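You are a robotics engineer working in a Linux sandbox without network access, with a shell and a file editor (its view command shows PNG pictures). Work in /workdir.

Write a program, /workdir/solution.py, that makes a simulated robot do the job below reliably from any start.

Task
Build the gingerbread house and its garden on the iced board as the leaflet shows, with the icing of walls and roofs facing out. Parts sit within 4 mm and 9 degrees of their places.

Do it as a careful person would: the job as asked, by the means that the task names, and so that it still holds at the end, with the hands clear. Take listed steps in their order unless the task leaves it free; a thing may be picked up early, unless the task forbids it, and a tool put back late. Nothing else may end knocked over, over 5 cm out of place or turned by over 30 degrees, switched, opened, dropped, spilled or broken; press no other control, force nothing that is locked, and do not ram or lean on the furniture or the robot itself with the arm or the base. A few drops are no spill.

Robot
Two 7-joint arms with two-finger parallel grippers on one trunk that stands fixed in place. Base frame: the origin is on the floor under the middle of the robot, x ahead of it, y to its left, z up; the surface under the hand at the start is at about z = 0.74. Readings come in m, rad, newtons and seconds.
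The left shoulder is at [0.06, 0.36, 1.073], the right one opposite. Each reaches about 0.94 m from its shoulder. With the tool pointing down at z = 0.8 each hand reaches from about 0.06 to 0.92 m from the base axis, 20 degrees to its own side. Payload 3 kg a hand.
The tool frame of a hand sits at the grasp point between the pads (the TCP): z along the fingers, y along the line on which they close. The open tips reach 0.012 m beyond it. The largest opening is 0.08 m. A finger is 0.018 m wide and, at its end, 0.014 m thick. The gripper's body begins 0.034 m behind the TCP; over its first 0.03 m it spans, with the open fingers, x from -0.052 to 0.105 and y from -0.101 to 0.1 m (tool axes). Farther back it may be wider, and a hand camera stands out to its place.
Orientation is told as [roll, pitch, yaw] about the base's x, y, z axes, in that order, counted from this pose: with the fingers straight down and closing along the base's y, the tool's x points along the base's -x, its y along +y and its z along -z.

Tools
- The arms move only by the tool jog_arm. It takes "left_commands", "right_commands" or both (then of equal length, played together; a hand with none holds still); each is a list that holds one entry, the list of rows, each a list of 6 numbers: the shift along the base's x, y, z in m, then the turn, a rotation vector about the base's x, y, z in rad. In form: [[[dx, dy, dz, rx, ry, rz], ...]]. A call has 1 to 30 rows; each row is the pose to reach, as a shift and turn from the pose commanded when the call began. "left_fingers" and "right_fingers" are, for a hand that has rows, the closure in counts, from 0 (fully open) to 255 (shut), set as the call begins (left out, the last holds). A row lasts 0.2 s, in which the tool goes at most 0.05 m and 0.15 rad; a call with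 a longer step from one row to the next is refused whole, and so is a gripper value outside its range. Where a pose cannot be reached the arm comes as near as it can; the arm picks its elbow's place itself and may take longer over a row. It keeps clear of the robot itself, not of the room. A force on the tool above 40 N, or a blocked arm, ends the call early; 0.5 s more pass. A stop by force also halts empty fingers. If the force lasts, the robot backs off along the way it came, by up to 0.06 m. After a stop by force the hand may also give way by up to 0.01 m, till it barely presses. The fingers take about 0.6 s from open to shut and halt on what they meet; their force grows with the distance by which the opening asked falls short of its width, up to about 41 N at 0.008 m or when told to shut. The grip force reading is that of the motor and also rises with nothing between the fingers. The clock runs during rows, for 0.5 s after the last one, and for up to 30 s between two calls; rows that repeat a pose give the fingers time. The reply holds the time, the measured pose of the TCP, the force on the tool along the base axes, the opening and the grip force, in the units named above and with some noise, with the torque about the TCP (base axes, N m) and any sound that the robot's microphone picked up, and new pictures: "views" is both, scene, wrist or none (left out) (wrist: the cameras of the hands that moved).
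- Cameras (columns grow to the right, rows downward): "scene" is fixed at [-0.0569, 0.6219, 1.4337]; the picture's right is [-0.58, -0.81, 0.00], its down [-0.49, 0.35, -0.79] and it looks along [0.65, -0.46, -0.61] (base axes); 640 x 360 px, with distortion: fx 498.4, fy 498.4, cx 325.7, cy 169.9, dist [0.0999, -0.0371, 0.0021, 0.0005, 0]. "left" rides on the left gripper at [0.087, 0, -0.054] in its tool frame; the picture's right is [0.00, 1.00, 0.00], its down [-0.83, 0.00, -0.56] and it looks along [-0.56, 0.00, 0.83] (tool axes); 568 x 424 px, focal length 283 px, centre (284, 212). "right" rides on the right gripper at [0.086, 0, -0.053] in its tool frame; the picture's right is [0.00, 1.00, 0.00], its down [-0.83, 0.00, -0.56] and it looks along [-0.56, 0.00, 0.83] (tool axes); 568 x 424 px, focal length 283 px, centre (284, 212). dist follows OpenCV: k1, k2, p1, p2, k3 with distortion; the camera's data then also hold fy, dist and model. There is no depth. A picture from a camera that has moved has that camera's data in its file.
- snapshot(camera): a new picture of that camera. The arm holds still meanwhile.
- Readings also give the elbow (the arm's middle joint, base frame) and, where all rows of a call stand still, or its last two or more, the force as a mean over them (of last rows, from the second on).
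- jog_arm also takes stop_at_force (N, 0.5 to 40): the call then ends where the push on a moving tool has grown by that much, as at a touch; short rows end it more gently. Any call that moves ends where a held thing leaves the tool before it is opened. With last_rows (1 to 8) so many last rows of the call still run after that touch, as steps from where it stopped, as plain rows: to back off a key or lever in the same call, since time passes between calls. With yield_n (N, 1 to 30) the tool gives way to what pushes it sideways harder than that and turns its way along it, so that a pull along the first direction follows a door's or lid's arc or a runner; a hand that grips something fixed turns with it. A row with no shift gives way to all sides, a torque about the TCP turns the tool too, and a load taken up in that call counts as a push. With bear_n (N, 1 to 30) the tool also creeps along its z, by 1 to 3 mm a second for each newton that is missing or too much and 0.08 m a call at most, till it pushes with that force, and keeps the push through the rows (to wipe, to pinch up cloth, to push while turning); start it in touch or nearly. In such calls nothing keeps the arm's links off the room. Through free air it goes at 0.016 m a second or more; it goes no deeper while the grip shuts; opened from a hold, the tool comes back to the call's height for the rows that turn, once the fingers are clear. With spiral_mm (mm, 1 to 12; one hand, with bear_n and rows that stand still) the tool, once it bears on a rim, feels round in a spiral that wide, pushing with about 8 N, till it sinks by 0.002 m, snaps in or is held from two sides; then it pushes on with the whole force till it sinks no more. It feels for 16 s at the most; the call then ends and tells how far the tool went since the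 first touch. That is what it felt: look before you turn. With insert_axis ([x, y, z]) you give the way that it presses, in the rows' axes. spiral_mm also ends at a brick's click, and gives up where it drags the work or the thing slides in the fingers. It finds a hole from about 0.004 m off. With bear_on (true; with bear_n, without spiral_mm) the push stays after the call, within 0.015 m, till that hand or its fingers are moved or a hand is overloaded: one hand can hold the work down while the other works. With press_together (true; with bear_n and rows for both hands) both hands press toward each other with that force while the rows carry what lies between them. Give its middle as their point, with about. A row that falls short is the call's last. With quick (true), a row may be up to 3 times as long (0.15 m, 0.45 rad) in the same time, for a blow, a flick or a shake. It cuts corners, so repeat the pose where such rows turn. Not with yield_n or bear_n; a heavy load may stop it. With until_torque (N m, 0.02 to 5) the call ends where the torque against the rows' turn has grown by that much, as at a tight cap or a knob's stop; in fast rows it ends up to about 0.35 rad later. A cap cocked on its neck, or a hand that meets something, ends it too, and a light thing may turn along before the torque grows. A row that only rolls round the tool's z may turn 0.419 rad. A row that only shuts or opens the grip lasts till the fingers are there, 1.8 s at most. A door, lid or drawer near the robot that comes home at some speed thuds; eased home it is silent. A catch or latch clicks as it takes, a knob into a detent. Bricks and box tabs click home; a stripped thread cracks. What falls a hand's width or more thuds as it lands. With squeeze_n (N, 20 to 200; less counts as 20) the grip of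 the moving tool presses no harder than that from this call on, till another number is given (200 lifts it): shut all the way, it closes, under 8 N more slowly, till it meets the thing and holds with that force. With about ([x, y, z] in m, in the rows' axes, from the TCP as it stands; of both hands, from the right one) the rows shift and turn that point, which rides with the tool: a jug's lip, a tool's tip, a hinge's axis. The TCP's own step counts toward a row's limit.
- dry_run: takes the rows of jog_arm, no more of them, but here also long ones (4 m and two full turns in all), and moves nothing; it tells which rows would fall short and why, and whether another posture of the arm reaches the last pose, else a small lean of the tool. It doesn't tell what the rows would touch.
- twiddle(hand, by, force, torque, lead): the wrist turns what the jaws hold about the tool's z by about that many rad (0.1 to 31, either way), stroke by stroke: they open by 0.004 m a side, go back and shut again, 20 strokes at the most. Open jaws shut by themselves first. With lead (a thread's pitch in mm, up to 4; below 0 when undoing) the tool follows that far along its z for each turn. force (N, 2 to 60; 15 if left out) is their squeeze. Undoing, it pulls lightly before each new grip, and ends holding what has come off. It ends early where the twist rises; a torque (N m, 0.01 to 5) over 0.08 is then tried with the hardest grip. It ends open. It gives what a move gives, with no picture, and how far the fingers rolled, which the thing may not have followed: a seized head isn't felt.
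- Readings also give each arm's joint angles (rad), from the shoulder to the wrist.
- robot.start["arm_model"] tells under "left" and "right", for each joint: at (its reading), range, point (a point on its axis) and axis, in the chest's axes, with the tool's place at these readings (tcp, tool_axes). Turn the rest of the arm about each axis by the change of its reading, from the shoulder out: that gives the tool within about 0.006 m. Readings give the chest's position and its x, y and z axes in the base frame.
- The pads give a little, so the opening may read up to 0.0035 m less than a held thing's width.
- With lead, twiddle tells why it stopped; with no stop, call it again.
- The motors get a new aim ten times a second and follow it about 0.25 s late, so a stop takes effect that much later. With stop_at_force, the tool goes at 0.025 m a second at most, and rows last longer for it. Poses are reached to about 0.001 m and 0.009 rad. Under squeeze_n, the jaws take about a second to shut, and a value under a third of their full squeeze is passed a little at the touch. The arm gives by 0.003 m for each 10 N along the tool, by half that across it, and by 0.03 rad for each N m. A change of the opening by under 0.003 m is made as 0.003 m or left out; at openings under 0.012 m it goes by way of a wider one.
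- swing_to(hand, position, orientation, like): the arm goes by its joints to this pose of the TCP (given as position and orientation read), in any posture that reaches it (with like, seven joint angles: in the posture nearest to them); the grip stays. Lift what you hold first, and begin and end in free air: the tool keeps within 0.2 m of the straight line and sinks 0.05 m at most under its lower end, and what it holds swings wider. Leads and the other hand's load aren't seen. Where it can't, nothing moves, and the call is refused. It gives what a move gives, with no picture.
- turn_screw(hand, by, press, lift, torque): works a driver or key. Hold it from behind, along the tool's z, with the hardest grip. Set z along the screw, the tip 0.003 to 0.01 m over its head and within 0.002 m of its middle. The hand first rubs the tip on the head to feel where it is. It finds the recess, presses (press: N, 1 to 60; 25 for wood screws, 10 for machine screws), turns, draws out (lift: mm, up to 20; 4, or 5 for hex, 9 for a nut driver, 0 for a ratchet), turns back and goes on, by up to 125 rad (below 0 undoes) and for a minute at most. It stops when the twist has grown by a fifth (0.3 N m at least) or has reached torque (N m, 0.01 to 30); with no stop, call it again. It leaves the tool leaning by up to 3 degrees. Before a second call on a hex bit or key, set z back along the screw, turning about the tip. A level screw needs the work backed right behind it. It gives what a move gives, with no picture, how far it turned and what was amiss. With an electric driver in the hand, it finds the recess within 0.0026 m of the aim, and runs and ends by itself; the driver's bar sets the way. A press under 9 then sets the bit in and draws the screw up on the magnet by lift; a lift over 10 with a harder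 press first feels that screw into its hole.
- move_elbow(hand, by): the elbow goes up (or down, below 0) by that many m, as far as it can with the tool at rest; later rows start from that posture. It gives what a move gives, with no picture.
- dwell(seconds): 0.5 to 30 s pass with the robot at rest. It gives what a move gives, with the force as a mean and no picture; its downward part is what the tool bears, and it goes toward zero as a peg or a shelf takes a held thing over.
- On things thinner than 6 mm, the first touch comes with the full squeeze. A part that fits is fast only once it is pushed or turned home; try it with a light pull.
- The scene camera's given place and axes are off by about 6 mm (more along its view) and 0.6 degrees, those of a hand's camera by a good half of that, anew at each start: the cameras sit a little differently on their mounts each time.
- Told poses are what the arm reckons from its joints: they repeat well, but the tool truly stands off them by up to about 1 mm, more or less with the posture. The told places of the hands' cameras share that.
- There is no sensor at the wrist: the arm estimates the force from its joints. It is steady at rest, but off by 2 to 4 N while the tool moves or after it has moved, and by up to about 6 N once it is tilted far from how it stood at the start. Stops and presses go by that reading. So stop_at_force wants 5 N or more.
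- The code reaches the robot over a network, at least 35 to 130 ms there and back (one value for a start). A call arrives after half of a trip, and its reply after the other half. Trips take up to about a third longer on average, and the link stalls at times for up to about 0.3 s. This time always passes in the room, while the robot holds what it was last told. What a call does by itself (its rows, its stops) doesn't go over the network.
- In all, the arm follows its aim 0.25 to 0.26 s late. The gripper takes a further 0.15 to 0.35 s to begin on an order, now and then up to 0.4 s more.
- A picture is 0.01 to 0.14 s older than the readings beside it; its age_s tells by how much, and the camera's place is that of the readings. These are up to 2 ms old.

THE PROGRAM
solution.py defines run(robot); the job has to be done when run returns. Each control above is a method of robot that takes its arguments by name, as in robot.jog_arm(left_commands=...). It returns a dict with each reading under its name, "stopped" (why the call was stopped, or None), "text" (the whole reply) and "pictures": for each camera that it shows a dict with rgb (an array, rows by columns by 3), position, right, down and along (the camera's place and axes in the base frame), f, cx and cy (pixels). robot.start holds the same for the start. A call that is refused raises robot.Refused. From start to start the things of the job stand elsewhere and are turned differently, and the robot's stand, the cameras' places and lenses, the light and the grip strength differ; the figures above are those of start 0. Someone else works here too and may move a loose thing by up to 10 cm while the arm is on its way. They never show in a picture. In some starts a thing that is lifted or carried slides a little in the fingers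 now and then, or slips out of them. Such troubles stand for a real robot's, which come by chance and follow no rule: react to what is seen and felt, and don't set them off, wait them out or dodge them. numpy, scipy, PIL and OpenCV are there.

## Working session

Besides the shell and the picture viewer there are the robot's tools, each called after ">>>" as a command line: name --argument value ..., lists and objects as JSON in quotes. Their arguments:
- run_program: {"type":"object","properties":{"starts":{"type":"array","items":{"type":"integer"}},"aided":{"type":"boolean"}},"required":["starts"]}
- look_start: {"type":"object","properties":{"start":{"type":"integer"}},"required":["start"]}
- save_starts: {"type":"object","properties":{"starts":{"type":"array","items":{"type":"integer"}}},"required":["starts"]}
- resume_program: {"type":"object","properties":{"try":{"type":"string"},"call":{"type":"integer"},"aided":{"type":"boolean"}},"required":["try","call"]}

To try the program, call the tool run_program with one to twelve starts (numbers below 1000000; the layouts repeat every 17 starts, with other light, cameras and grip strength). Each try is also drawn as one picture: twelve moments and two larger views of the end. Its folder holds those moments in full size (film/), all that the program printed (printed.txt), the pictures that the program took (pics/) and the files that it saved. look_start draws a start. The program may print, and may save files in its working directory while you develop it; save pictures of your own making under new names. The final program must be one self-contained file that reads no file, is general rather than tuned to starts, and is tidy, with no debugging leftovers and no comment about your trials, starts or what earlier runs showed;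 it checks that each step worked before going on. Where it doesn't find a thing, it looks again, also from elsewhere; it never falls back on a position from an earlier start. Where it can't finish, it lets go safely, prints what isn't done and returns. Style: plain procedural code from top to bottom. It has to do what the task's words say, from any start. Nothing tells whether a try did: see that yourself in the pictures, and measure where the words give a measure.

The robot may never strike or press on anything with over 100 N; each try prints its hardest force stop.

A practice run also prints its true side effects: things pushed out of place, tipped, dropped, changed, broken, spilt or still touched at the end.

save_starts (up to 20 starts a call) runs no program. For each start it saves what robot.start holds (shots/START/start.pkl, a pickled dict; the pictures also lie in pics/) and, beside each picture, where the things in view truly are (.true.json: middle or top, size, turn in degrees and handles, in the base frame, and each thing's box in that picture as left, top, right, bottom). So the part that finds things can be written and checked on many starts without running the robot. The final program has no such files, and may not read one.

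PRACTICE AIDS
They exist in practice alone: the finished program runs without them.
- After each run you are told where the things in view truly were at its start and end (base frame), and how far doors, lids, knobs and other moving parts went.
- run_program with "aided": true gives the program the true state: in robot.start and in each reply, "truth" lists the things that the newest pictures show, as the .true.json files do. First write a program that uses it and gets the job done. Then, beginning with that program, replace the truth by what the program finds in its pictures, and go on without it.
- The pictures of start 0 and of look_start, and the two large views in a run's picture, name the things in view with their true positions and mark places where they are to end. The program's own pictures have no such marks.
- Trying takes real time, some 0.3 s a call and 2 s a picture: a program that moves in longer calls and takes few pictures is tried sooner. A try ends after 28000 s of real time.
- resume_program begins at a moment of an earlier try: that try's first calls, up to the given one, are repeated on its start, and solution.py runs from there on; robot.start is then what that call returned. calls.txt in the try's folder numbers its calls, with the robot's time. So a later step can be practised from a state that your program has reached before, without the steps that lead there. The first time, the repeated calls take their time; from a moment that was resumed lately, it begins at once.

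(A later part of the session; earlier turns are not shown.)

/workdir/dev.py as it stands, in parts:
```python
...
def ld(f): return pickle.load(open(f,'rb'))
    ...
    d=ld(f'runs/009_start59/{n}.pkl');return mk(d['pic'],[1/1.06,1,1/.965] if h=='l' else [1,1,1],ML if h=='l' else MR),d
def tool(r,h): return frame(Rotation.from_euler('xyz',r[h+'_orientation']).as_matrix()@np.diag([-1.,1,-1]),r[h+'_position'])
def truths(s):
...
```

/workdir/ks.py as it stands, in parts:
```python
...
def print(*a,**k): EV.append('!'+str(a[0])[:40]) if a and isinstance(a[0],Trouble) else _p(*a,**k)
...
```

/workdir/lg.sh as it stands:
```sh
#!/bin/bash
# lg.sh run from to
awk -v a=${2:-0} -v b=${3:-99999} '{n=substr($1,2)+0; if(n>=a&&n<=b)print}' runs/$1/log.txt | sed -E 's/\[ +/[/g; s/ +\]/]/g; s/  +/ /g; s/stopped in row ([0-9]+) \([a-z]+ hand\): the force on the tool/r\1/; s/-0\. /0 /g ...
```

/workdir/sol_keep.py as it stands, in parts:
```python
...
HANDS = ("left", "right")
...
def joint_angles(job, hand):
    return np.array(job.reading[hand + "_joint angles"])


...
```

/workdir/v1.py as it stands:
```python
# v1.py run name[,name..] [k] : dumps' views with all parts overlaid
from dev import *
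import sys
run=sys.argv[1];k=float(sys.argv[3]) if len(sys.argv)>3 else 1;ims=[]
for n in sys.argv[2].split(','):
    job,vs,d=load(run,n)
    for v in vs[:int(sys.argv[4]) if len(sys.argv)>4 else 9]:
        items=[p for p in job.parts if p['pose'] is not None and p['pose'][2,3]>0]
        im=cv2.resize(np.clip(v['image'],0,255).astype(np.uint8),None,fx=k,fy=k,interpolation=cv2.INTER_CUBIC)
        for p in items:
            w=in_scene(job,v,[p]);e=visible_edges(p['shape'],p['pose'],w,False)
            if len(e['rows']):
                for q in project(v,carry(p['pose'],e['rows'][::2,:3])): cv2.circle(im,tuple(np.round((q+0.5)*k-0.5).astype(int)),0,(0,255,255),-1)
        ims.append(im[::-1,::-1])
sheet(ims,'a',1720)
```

View /workdir/pics/a.png

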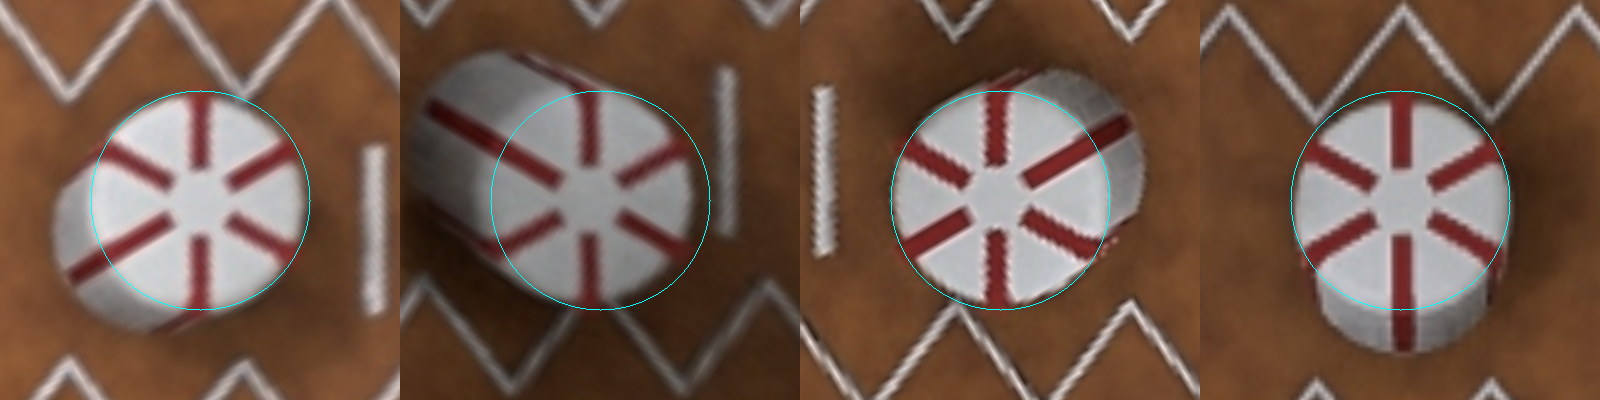

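```bash
cd /workdir && ./lg.sh 020_start127 436 470 175 | grep -v "try without"; echo ...; ./lg.sh 020_start127 882 1125 190 | grep -v "try without" | head -60; echo; ./lg.sh 020_start129 190 330 200 | head -30
```

```text
[439 749s] opening 0.0348 F [0.1, -0.2, 0.2]
[444 757s] held s0.79 n450 MOVED from 0.65/2 ch [-0.5 1.3 1.2][0.8 0.6 -0.7] goal [-0.9 -0.9 99.2][0.7 0.9 -0.7] TRUE[-0.4 1.2 0.5] y0 tilt0
[448 761s] held s0.80 n420 stay/2 ch [-0.1 0 -0.5][0 0. -0.] goal [-0.3 0.8 82.2][0.1 0. 0.2] TRUE[-0.7 0.1 0.4] y1 tilt1
[452 772s] held s0.67 n230 stay/5 ch [0.3 -0.1 -0.1][0 -0.1 -0.] goal [0.2 0 0.5][0.1 -0.1 0.2] TRUE[-0.3 -0.1 0.1] y1 tilt1
[456 777s] TROUBLE the tall fir tip has not stayed where it was let go s0.00 n362
...
[888 1624s] watch [767.4 281.8 877.5][98.6 -56.8 -39.8]
[889 1624s] grip s0.80 c1.0 n36 MOVED from 0.13/2 [-1.9 0.4 -0.1][-0.1 0.5 -0.1] TRUE[-0.3 -0.5 0.6] y-90 tilt0
[893 1631s] opening 0.0065 F [0.6, -0.4, -0.5]
[900 1641s] held s0.96 n292 stay/1 ch [-0.2 0. 0.][0.1 0. -0.1] goal [-0.3 -1.2 29.2][-0.1 0.1 -0.] TRUE[-0.1 0.2 0.3] y-90 tilt0
[903 1644s] held s0.94 n283 stay/1 ch [0 0.3 -0.1][0. 0 -0.1] goal [-0.2 0. 11.6][-0.1 0.1 -0.1] TRUE[-0.2 0. -0.1] y-90 tilt0
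[906 1648s] held s0.90 n202 stay/1 ch [-0.2 -0.2 0.][0. 0 -0.1] goal [-0.1 0.2 1.1][-0.1 0.1 -0.2] TRUE[-0.2 -0.2 0.4] y-90 tilt0
[910 1653s] PLACED fence s0.91 n406 stay/1 [-0.3 0.2 -0.1][0 0 -0.1] TRUE[0 -0.1 0.6] y-90 tilt0
[910 1653s] STEP right fence
[910 1653s] PLAN fence 2s r w6 p[25 0 30] z[0. -0.26 -0.97] c0.6 g8.0 s0.0 > r w6 p[25 0 30] z[0 -0.26 -0.97] c0.6 g8.0 s0.0 GOAL
[920 1678s] watch [264.1 26.9 876.5][118.4 37.5 73.2]
[921 1678s] grip s0.00 c1.0 n0 stay/7 [-0.2 0. -0.][0 0 -0.] TRUE[-0.3 -0.2 0.6] y-90 tilt0
[925 1685s] opening 0.0065 F [1.7, -1.0, -0.4]
[928 1687s] STOP right r13 passed its limit F [0.8, -1.3, 1.4] at [0.5195, -0.1104, 0.828]
[928 1690s] TROUBLE the right hand was stopped on its way: r13 passed its limit at 40 N (the readings are from after the stop); the commanded pose is now the measured one s0.00 n0
[928 1690s] STEP right fence
[928 1690s] PLAN fence 0s r w6 p[25 0 30] z[0.26 0. -0.97] c0.0 > r w6 p[25 0 30] z[0 -0.26 -0.97] c1.1 g8.0 s0.0 GOAL
[930 1690s] STOP right r3 passed its limit F [1.7, -1.3, 0.3] at [0.5263, -0.091, 0.8284]
[930 1692s] TROUBLE the right hand was stopped on its way: r3 passed its limit at 40 N (the readings are from after the stop); the commanded pose is now the measured one s0.00 n0
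[930 1692s] STEP right fence
[930 1692s] PLAN fence 0s r w6 p[25 0 30] z[0.26 0. -0.97] c0.0 > r w6 p[25 0 30] z[0 -0.26 -0.97] c2.1 g8.0 s0.0 GOAL
[932 1693s] TROUBLE the right hand was stopped on its way: out of reach s0.00 n0
[932 1693s] STEP right fence
[932 1693s] PLAN fence 0s r w6 p[25 0 30] z[0.26 0. -0.97] c0.0 > r w6 p[25 0 30] z[0 -0.26 -0.97] c3.1 g8.0 s0.0 GOAL
[938 1701s] watch [191.6 47.6 903.3][139.7 -18.2 97.8]
[940 1703s] TROUBLE the fence is not seen well in the right hand s0.00 n238
[940 1703s] STEP right fence
[940 1703s] PLAN fence 0s r w6 p[25 0 30] z[0.26 0. -0.97] c0.0 > r w6 p[25 0 30] z[0 -0.26 -0.97] c4.1 g8.0 s0.0 GOAL
[944 1709s] watch [334.7 150.4 876.4][117.4 5.3 55.5]
[946 1710s] TROUBLE the fence is not seen well in the right hand s0.11 n159
[946 1710s] STEP right fence
[946 1710s] PLAN fence 0s r w6 p[25 0 30] z[0.26 0. -0.97] c0.0 > r w6 p[25 0 30] z[0 -0.26 -0.97] c5.1 g8.0 s0.0 GOAL
[949 1718s] watch [335.3 150. 878.6][81.2 74.4 3.3]
[951 1720s] TROUBLE the fence is not seen well in the right hand s0.00 n168
[951 1720s] STEP right fence
[951 1720s] PLAN fence 8s r w6 p[25 0 30] z[0.26 0. -0.97] c0.0 > r w6 p[25 0 30] z[0. -0.26 -0.97] c0.1 g8.0 s0.0 REST
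[953 1730s] TROUBLE the right hand was stopped on its way: out of reach s0.00 n168
[953 1730s] STEP right fence
[953 1730s] PLAN fence 8s r w6 p[25 0 30] z[0.26 0. -0.97] c0.0 > r w6 p[25 0 30] z[0 -0.26 -0.97] c0.1 g8.0 s0.0 REST
[955 1730s] STOP right stopped in row 11 (right hand): the held thing left the tool; the comm F [1.8, 0.0, 0.9] at [0.745, -0.345, 0.8042]
[955 1741s] TROUBLE the fence slipped out of the right hand s0.00 n168
[989 1815s] search fence s0.88 [729.5 -410. 742.5][-87.7 12.7 -12.4]
[989 1815s] NEAR [0.75 -0.32 0.76] 1s missing [] 0
[989 1815s] STEP right fence
[989 1815s] PLAN fence 3s r w74 p[0 -10 9] z[-0.07 -0.25 -0.97] c3.1 g0.9 s0.0 > MEET l w74 p[0 12 27] z[-0.48 -0.88 0.06] c5.2 g0.6 s1.0[0.51 0.34 0.83]
[993 1828s] grip s0.92 c1.0 n245 stay/1 [0.3 0.7 -0.1][-0.1 0. -0.1] TRUE[0.6 0.2 0.7] y-16 tilt90
[997 1835s] opening 0.0684 F [-0.4, 0.4, 6.4]
[1007 1856s] held s0.67 n386 MOVED from 0.53/5 ch [-1.9 -3.4 1.4][-3.1 2. 0.5] goal [-245. 659. 89.3][-22.4 50.6 59.7] TRUE[0.8 4.3 0.5] y-29 tilt49
[1007 1856s] TROUBLE the fence has slid in the right hand s0.67 n386
[1007 1856s] STEP right fence
[1007 1856s] PLAN fence 4s None
[1007 1856s] PLAN fence 17s None
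[1007 1856s] SETDOWN right
[1045 1953s] search fence s0.95 [469.8 300.3 743.1][32.9 109.1 108.1]
[1045 1953s] NEAR [0.48 0.32 0.76] 2s missing [] 0
[1045 1953s] STEP right fence
[1045 1953s] PLAN fence 9s l w40 p[30 -11 20] z[-0.42 0.27 -0.87] c3.3 g0.9 s0.0 > MEET r w6 p[-32 0 28] z[-0.42 0.48 -0.77] c2.2 g6.9 s1.0[0.57 -0.16 0.89]
[1052 1979s] grip s0.97 c1.0 n248 stay/1 [-0.3 0.3 -0.1][0. 0. -0.1] TRUE[1.5 1.6 0.6] y-33 tilt90
[1056 1986s] opening 0.0364 F [0.1, 0.7, 3.1]
[1066 2004s] held s0.78 n353 stay/2 ch [-0.6 -0.1 -0.1][0.1 0 -0.1] goal [-184.1 167.6 147.7][85.3 20.4 -28.8] TRUE[-1.5 0.1 0.9] y180 tilt87
[1066 2004s] grip s0.78 c1.0 n353 stay/2 [-0.6 -0.1 -0.1][0.1 0 -0.1] TRUE[-1.5 0.1 0.9] y180 tilt87

[190 325s] watch [296.1 -76.5 948.4][34.4 109.1 43.]
[191 326s] grip s0.87 c1.0 n144 MOVED from 0.44/2 [1.5 2. -0.2][0.8 -0.7 0.1] TRUE[-1. -0.5 1.5] y-90 tilt0
[195 334s] opening 0.0047 F [1.0, -0.8, 5.2]
[201 342s] held s0.75 n541 MOVED from 0.62/5 ch [-0.3 -0.6 -0.1][-0.5 -0.1 0.3] goal [-0.7 -1.4 85.6][-0.7 -0.4 -0.1] TRUE[0.4 -0.1 0.7] y-90 tilt1
[205 346s] held s0.80 n458 stay/2 ch [0 -0.5 -0.][-0.1 0 -0.1] goal [-0.2 -0.6 69.2][-0.4 -0.2 -0.1] TRUE[-0.3 0.5 1.] y-90 tilt0
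[210 357s] held s0.69 n403 stay/5 ch [0.3 0. 0.1][0 -0.1 -0.] goal [-0.1 -0.6 0.6][-0.4 -0.3 -0.1] TRUE[-0.4 0.4 0.6] y-90 tilt0
[214 362s] PLACED door gable s0.60 n514 stay/5 [-0.7 0.1 0.][0. 0. -0.4] TRUE[0. 0.2 1.] y-90 tilt0
[214 362s] STEP door
[214 362s] PLAN door 9s r w6 p[-3 0 36] z[0 0.26 -0.97] c0.2 g8.0 s0.0 > r w6 p[-3 0 36] z[0. -0.26 -0.97] c0.3 g8.0 s0.0 REST
[222 391s] watch [459.5 -50.5 871.8][118.8 21.2 64.5]
[223 392s] grip s0.83 c1.0 n124 stay/2 [0.1 -0.1 0.1][0 0. -0.] TRUE[-0.5 -0.3 0.6] y-90 tilt0
[227 398s] opening 0.0065 F [0.8, 1.3, 0.5]
[235 412s] held s0.90 n171 MOVED from 0.76/2 ch [-0.5 0.8 0.4][3. -0.1 -0.] goal [-0.1 1.2 29.][3.3 0.1 -0.1] TRUE[0.2 0.8 0.1] y90 tilt0
[239 417s] held s0.89 n167 stay/1 ch [0.2 0.2 0.2][0 0.1 0.] goal [-0.2 0.1 11.1][0.2 0.2 0.1] TRUE[0.2 1. -0.5] y90 tilt3
[242 420s] held s0.91 n122 stay/1 ch [-0.3 0 -0.][0 0. -0.] goal [-0.2 0.3 1.8][0.2 0.2 0.1] TRUE[0.2 0.8 -1.2] y90 tilt3
[246 425s] PLACED door s0.81 n179 MOVED from 0.60/2 [0 0.1 0.][0. 0. 1.5] TRUE[0.2 -0.2 0.7] y91 tilt0
[246 425s] STEP door
[246 425s] PLAN door 1s l w6 p[-7 0 45] z[0.02 -0.71 -0.71] c0.8 g8.0 s0.0 > l w6 p[-7 0 45] z[0.58 0.41 -0.71] c1.4 g4.0 s0.0 GOAL
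[259 461s] watch [366. 316. 909.3][108.4 -62.4 76.3]
[260 462s] grip s0.93 c1.0 n116 MOVED from 0.24/2 [1.4 -1.3 0.][-0.3 0. -0.3] TRUE[-1.3 1. 0.7] y91 tilt0
[264 470s] opening 0.0059 F [-0.5, -0.2, 0.1]
[268 481s] TROUBLE the left hand finds no way s0.93 n116
[268 481s] STEP door
[268 481s] PLAN door 0s l w6 p[-7 0 45] z[0.71 0. -0.71] c0.0 > l w6 p[-7 0 45] z[0.58 0.41 -0.71] c1.5 g4.1 s0.0 GOAL
[298 481s] TROUBLE the left hand finds no way s0.93 n116
[298 481s] STEP door
[298 481s] PLAN door 0s l w6 p[-7 0 45] z[0.71 0. -0.71] c0.0 > l w6 p[-7 0 45] z[0.58 0.41 -0.71] c2.5 g4.1 s0.0 GOAL
[328 481s] TROUBLE the left hand finds no way s0.93 n116
[328 481s] STEP door
[328 481s] PLAN door 0s l w6 p[-7 0 45] z[0.71 0. -0.71] c0.0 > l w6 p[-7 0 45] z[0.58 0.41 -0.71] c3.5 g4.1 s0.0 GOAL
```

```bash
cd /workdir && export OMP_NUM_THREADS=1 OPENBLAS_NUM_THREADS=1 && python - <<'E'
exec(open('dev.py').read())
for n in('0921_grip','0928_trouble','0930_trouble','0932_trouble','0940_trouble'):
    d=ld(f'runs/020_start127/d{n}.pkl');r=d['reading']
    print(n,[ (h,r[h+'_position'],np.round(r[h+'_joint angles'],2),r[h+'_elbow']) for h in HANDS]);print(r['text'][:300].replace('\n',' '))
E
sed -n 925,933p runs/020_start127/calls.txt; python v1.py 020_start127 0921_grip,0940_trouble 0.9
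```

```text
0921_grip [('left', [0.3516, -0.0237, 0.8752], array([ 1.02,  0.2 ,  0.09,  2.44, -1.31,  0.85,  1.49]), [0.1289, 0.233, 1.3661]), ('right', [0.61, -0.2908, 0.8274], array([ 0.57,  0.48, -0.39,  2.16, -0.14,  0.6 , -1.24]), [0.256, -0.272, 1.3193])]
t: 1678.5 left_position: [0.3516, -0.0237, 0.8752] left_orientation: [0.722, -0.417, -0.88] left_ft_force: [0.4, -1.2, -0.6] left_mean force: [0.41, -1.21, -0.82] left_moment: [0.13, -0.14, -0.07] left_opening: 0.0798 left_grasp_force: 0.0 left_joint angles: [1.019, 0.202, 0.093, 2.445, -1.312, 0.84
0928_trouble [('left', [0.3518, -0.0235, 0.8752], array([ 1.02,  0.2 ,  0.09,  2.44, -1.31,  0.85,  1.49]), [0.1289, 0.233, 1.3661]), ('right', [0.5195, -0.1104, 0.828], array([ 0.83,  0.42, -0.28,  2.2 , -0.15,  0.71, -0.89]), [0.2128, -0.227, 1.329])]
t: 1690.5 left_position: [0.3518, -0.0235, 0.8752] left_orientation: [0.722, -0.417, -0.88] left_ft_force: [-0.3, -1.7, -0.9] left_moment: [0.17, -0.06, 0.02] left_opening: 0.0798 left_grasp_force: 0.2 left_joint angles: [1.019, 0.202, 0.091, 2.445, -1.312, 0.848, 1.487] left_elbow: [0.1289, 0.233, 
0930_trouble [('left', [0.3517, -0.0236, 0.8753], array([ 1.02,  0.2 ,  0.09,  2.44, -1.31,  0.85,  1.49]), [0.1289, 0.233, 1.3661]), ('right', [0.5263, -0.091, 0.8284], array([ 0.84,  0.46, -0.26,  2.12, -0.14,  0.76, -0.87]), [0.2181, -0.2181, 1.3211])]
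t: 1691.8 left_position: [0.3517, -0.0236, 0.8753] left_orientation: [0.722, -0.417, -0.88] left_ft_force: [-0.1, -1.2, -1.1] left_moment: [0.14, -0.25, -0.12] left_opening: 0.0798 left_grasp_force: 0.0 left_joint angles: [1.019, 0.202, 0.093, 2.445, -1.312, 0.848, 1.487] left_elbow: [0.1289, 0.233,
0932_trouble [('left', [0.3515, -0.0236, 0.8753], array([ 1.02,  0.2 ,  0.09,  2.44, -1.31,  0.85,  1.49]), [0.1289, 0.233, 1.3661]), ('right', [0.5293, -0.0662, 0.8204], array([ 0.85,  0.5 , -0.25,  2.08, -0.14,  0.73, -0.84]), [0.2209, -0.2071, 1.3122])]
t: 1693.2 left_position: [0.3515, -0.0236, 0.8753] left_orientation: [0.722, -0.417, -0.88] left_ft_force: [-0.1, -1.0, -1.0] left_moment: [0.13, -0.24, -0.14] left_opening: 0.0798 left_grasp_force: 0.0 left_joint angles: [1.019, 0.202, 0.093, 2.445, -1.312, 0.848, 1.487] left_elbow: [0.1289, 0.233,
0940_trouble [('left', [0.2647, -0.0156, 0.8724], array([ 1.26,  0.39,  0.24,  2.38, -1.25,  1.48,  1.03]), [0.1, 0.1691, 1.3349]), ('right', [0.531, -0.0679, 0.8142], array([ 0.85,  0.51, -0.25,  2.09, -0.15,  0.7 , -0.83]), [0.2229, -0.2052, 1.3091])]
t: 1702.7 left_position: [0.2647, -0.0156, 0.8724] left_orientation: [1.281, 0.188, -1.262] left_ft_force: [0.0, -0.2, -1.7] left_mean force: [-0.03, -0.14, -1.78] left_moment: [0.32, -0.05, -0.26] left_opening: 0.0798 left_grasp_force: 0.2 left_joint angles: [1.264, 0.387, 0.236, 2.384, -1.246, 1.4
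925 1685.3 s jog_arm
926 1687.3 s jog_arm
927 1687.5 s dry_run
928 1690.5 s jog_arm
929 1690.7 s dry_run
930 1691.8 s jog_arm
931 1692.0 s dry_run
932 1693.2 s jog_arm
933 1693.3 s dry_run
```

View /workdir/pics/a.png

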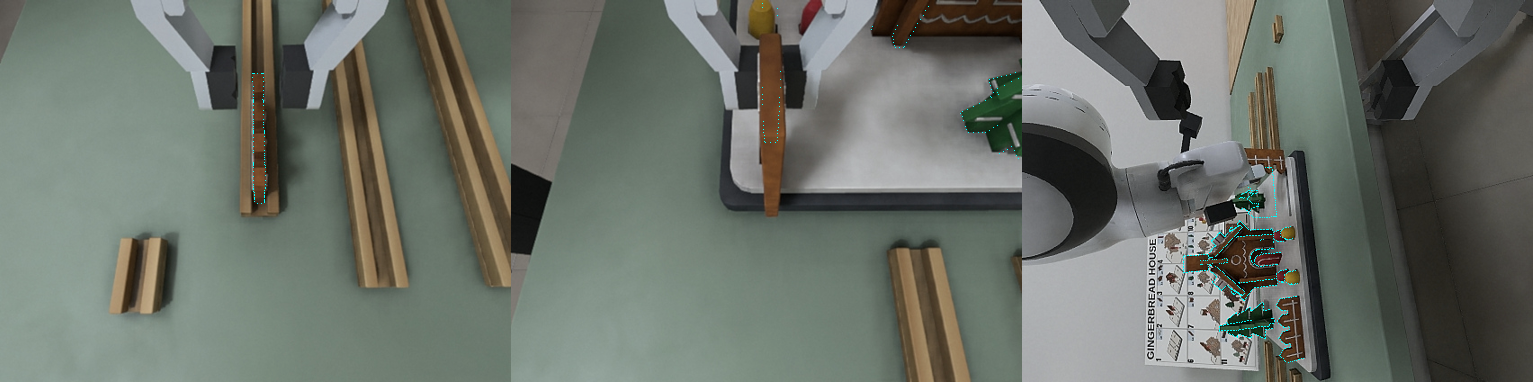

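```bash
cd /workdir && export OMP_NUM_THREADS=1 OPENBLAS_NUM_THREADS=1 && sed -n 258,272p runs/020_start129/calls.txt | tr '\n' ';'; python - <<'E'
exec(open('dev.py').read())
for n in('0260_grip','0268_trouble'):
    d=ld(f'runs/020_start129/d{n}.pkl');r=d['reading']
    for h in HANDS: print(n,h,r[h+'_position'],np.round(r[h+'_joint angles'],2),r[h+'_elbow'])
E
./lg.sh 020_start129 328 660 150 | grep -v "try without" | grep -E "PLAN|TROUBLE|PLACED" | tail -12; grep -n "def load" -A14 dev.py; ls tail_*.py
```

```text
258 459.8 s jog_arm;259 461.2 s jog_arm;260 462.0 s jog_arm;261 464.7 s jog_arm;262 467.4 s jog_arm;263 469.0 s jog_arm;264 469.8 s jog_arm;265 471.7 s jog_arm;266 475.1 s dry_run;267 476.1 s jog_arm;268 481.3 s jog_arm;269 484.1 s dry_run;270 484.3 s dry_run;271 484.6 s dry_run;272 484.9 s dry_run;0260_grip left [0.7032, -0.1462, 0.8275] [0.23 1.13 0.55 1.25 0.43 0.51 1.65] [0.3568, 0.2449, 1.1441]
0260_grip right [0.3739, 0.2194, 0.8784] [ 1.01  0.91  0.48  1.54 -1.51  1.74 -2.07] [0.185, -0.091, 1.2099]
0268_trouble left [0.5197, 0.2, 0.9622] [-0.14  0.    0.27  2.45  1.09  0.92  0.92] [0.1419, 0.3488, 1.3889]
0268_trouble right [0.3738, 0.2195, 0.8785] [ 1.01  0.91  0.48  1.54 -1.51  1.74 -2.07] [0.185, -0.091, 1.2099]
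[517 689s] PLACED door s0.71 n193 MOVED from 0.53/5 [-1.6 0.8 0.][0. 0. -2.9] TRUE[0.4 -0.1 0.7] y-90 tilt0
[517 689s] PLAN door 10s l w6 p[0 0 37] z[0. 0. -1.] c0.0 g8.0 s0.0 > l w6 p[0 0 37] z[0. 0. -1.] c0.0 g8.0 s0.0 REST
[542 730s] PLACED door s0.66 n193 MOVED from 0.41/5 [0.8 -0.1 0.][0 0 -2.3] TRUE[0 0.8 0.7] y-90 tilt0
[542 730s] PLAN door 11s l w6 p[0 0 37] z[0 0 -1.] c0.0 g8.0 s0.0 > l w6 p[0 0 37] z[0. 0. -1.] c0.0 g8.0 s0.0 REST
[568 774s] PLACED door s0.64 n189 MOVED from 0.35/5 [-1.9 0.5 0.][0 0 0.1] TRUE[0.7 0.2 0.7] y-89 tilt0
[568 774s] PLAN door 12s l w6 p[0 0 37] z[0. 0 -1.] c0.0 g8.0 s0.0 > l w6 p[0 0 37] z[0. 0. -1.] c0.0 g8.0 s0.0 REST
[593 816s] PLACED door s0.70 n193 MOVED from 0.30/5 [-2. 0.4 0.][0 0. -3.3] TRUE[0.7 0.3 0.7] y-90 tilt0
[593 816s] PLAN door 10s l w6 p[0 0 37] z[0 0 -1.] c0.0 g8.0 s0.0 > l w6 p[0 0 37] z[0. 0. -1.] c0.0 g8.0 s0.0 REST
[619 859s] PLACED door s0.67 n192 MOVED from 0.43/5 [-1.7 0.4 0.][0. 0. -3.4] TRUE[0.5 0.3 0.7] y-90 tilt0
[619 859s] PLAN door 10s l w6 p[0 0 37] z[0. 0. -1.] c0.0 g8.0 s0.0 > l w6 p[0 0 37] z[0. 0. -1.] c0.0 g8.0 s0.0 REST
[643 899s] PLACED door s0.70 n181 MOVED from 0.40/5 [0.4 -0.2 0.][0 0 -3.5] TRUE[0.4 0.9 0.7] y-90 tilt0
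[643 899s] PLAN roof 1s l w22 p[0 -18 33] z[-0.5 0.05 -0.87] c0.9 g7.2 s0.0 > l w22 p[0 -18 33] z[0. -0.26 -0.97] c1.0 g8.0 s0.0 GOAL
63:def load(run,n):
64-    f=sorted(glob.glob(f'/workdir/runs/{run}/d{n:04d}_*.pkl' if isinstance(n,int) else f'/workdir/runs/{run}/d{n}*.pkl'))[0];d=ld(f)
65-    job=SimpleNamespace(robot=None,random=np.random.default_rng(1),watching=None,overview=[],doubts=[],**{k:d[k] for k in('reading','table','in_hand','width','mount','balance','lens','arms','aim','setbacks')})
66-    for h in HANDS: job.arms[h].setdefault('ranges',np.array(ld('/workdir/shots/0/start.pkl')['arm_model'][h]['range']))
67-    for k in('offset','bias','sag'): setattr(job,k,d.get(k,{h:np.zeros(3) for h in HANDS}))
68-    job.parts=[dict(kind=k,shape=SHAPES[k],pose=T) for k,T in d['parts']];job.held={h:job.parts[i[0]] if i else None for h,i in d['held'].items()}
69-    job.board=dict(shape=BOARD,pose=d['board']);job.leaflet=dict(shape=LEAFLET,pose=d['leaflet'],margin=3*MM);job.fixtures=[job.leaflet,job.board]
70-    for T,b in d['racks']: job.fixtures.append(dict(shape=rack_shape(b[0,0]/MM,b[1,0]/MM),pose=T))
71-    vs=[]
72-    for v in d['views']:
73-        p=dict(v['picture'],rgb=cv2.imdecode(v['picture']['rgb'],1)[...,::-1]);m=make_view(p,job.balance[v['hand']]);vs.append(dict(v,picture=p,image=m['image'],maps=m['maps']))
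74-    return job,vs,d
75-def tw(T): t=to_twist(T);return f"{(t[:3]*1000).round(1)}{np.degrees(t[3:]).round(1)}"
76-def rel(a,b): return f"{((a[:3,3]-b[:3,3])*1000).round(1)}{np.degrees(rotation_vector(a@inverse(b))).round(1)}"
77-def fixstops(st):
tail_log.py
tail_survey.py
```

```bash
cd /workdir && ls && wc -l src/*.py && cat cfg.py && cat ed.py
```

```text
bak
build.py
cfg.py
dev.py
e1.py
e10.py
e2.py
e3.py
e4.py
e5.py
e6.py
e7.py
e8.py
e9.py
ed.py
found0.pkl
found14.pkl
found3.pkl
found7.pkl
found9.pkl
geo.py
kd.py
ks.py
lg.sh
lib0.py
lint.py
m1.py
m2.py
m3.py
m4.py
o1
o1.txt
o2
o2.txt
pics
rev_014_start0.pkl
rev_018_start104.pkl
runs
shots
sol_keep.py
solution.py
src
start0
t1.py
t10.py
t11.py
t12.py
t2.py
t20.py
t21.pkl
t21.py
t22.py
t23.py
t24.py
t25.py
t26.py
t27.py
t28.py
t29.py
t3.py
t30.py
t31.py
t32.py
t33.py
t34.py
t35.py
t36.py
t37.py
t38.py
t4.py
t40.py
t41.py
t42.py
t43.py
t44.py
t45.py
t46.py
t47.py
t48.py
t5.py
t6.py
t7.py
t8.py
t9.py
t_cal.py
t_col.py
tail_log.py
tail_survey.py
tt.py
v1.py
v2.py
x_crush.py
   290 src/a_geometry.py
   161 src/b_kit.py
   208 src/c_vision.py
   377 src/d_arm.py
   200 src/e_board.py
   276 src/f_search.py
   405 src/g_plan.py
   121 src/h_corner.py
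   151 src/i_track.py
   251 src/j_work.py
   185 src/z_main.py
  2625 total
CAP=4500
def sub(f,a,b,n=1):
    f=f if '.' in f else __import__('glob').glob(f'/workdir/src/{f}_*.py')[0]
    s=open(f).read();assert s.count(a)>=1,(f,a);assert n==0 or s.count(a)==1,('many',f,a);open(f,'w').write(s.replace(a,b))
def redef(f,name,text):
    import re
    f=f if '.' in f else __import__('glob').glob(f'/workdir/src/{f}_*.py')[0]
    s=open(f).read();m=re.search(r'^def '+name+r'\(.*?(?=^\S|\Z)',s,re.S|re.M) 
    i=s.index('def '+name+'(') if s.startswith('def '+name+'(') else s.index('\ndef '+name+'(')+1
    m=re.search(r'\n\n\n(?=\S)|\Z',s[i:]);j=i+m.start()
    rest=s[j:] if text.strip() else s[j:].lstrip('\n')
    open(f,'w').write((s[:i]+text.strip('\n')+rest).rstrip('\n')+'\n')
```

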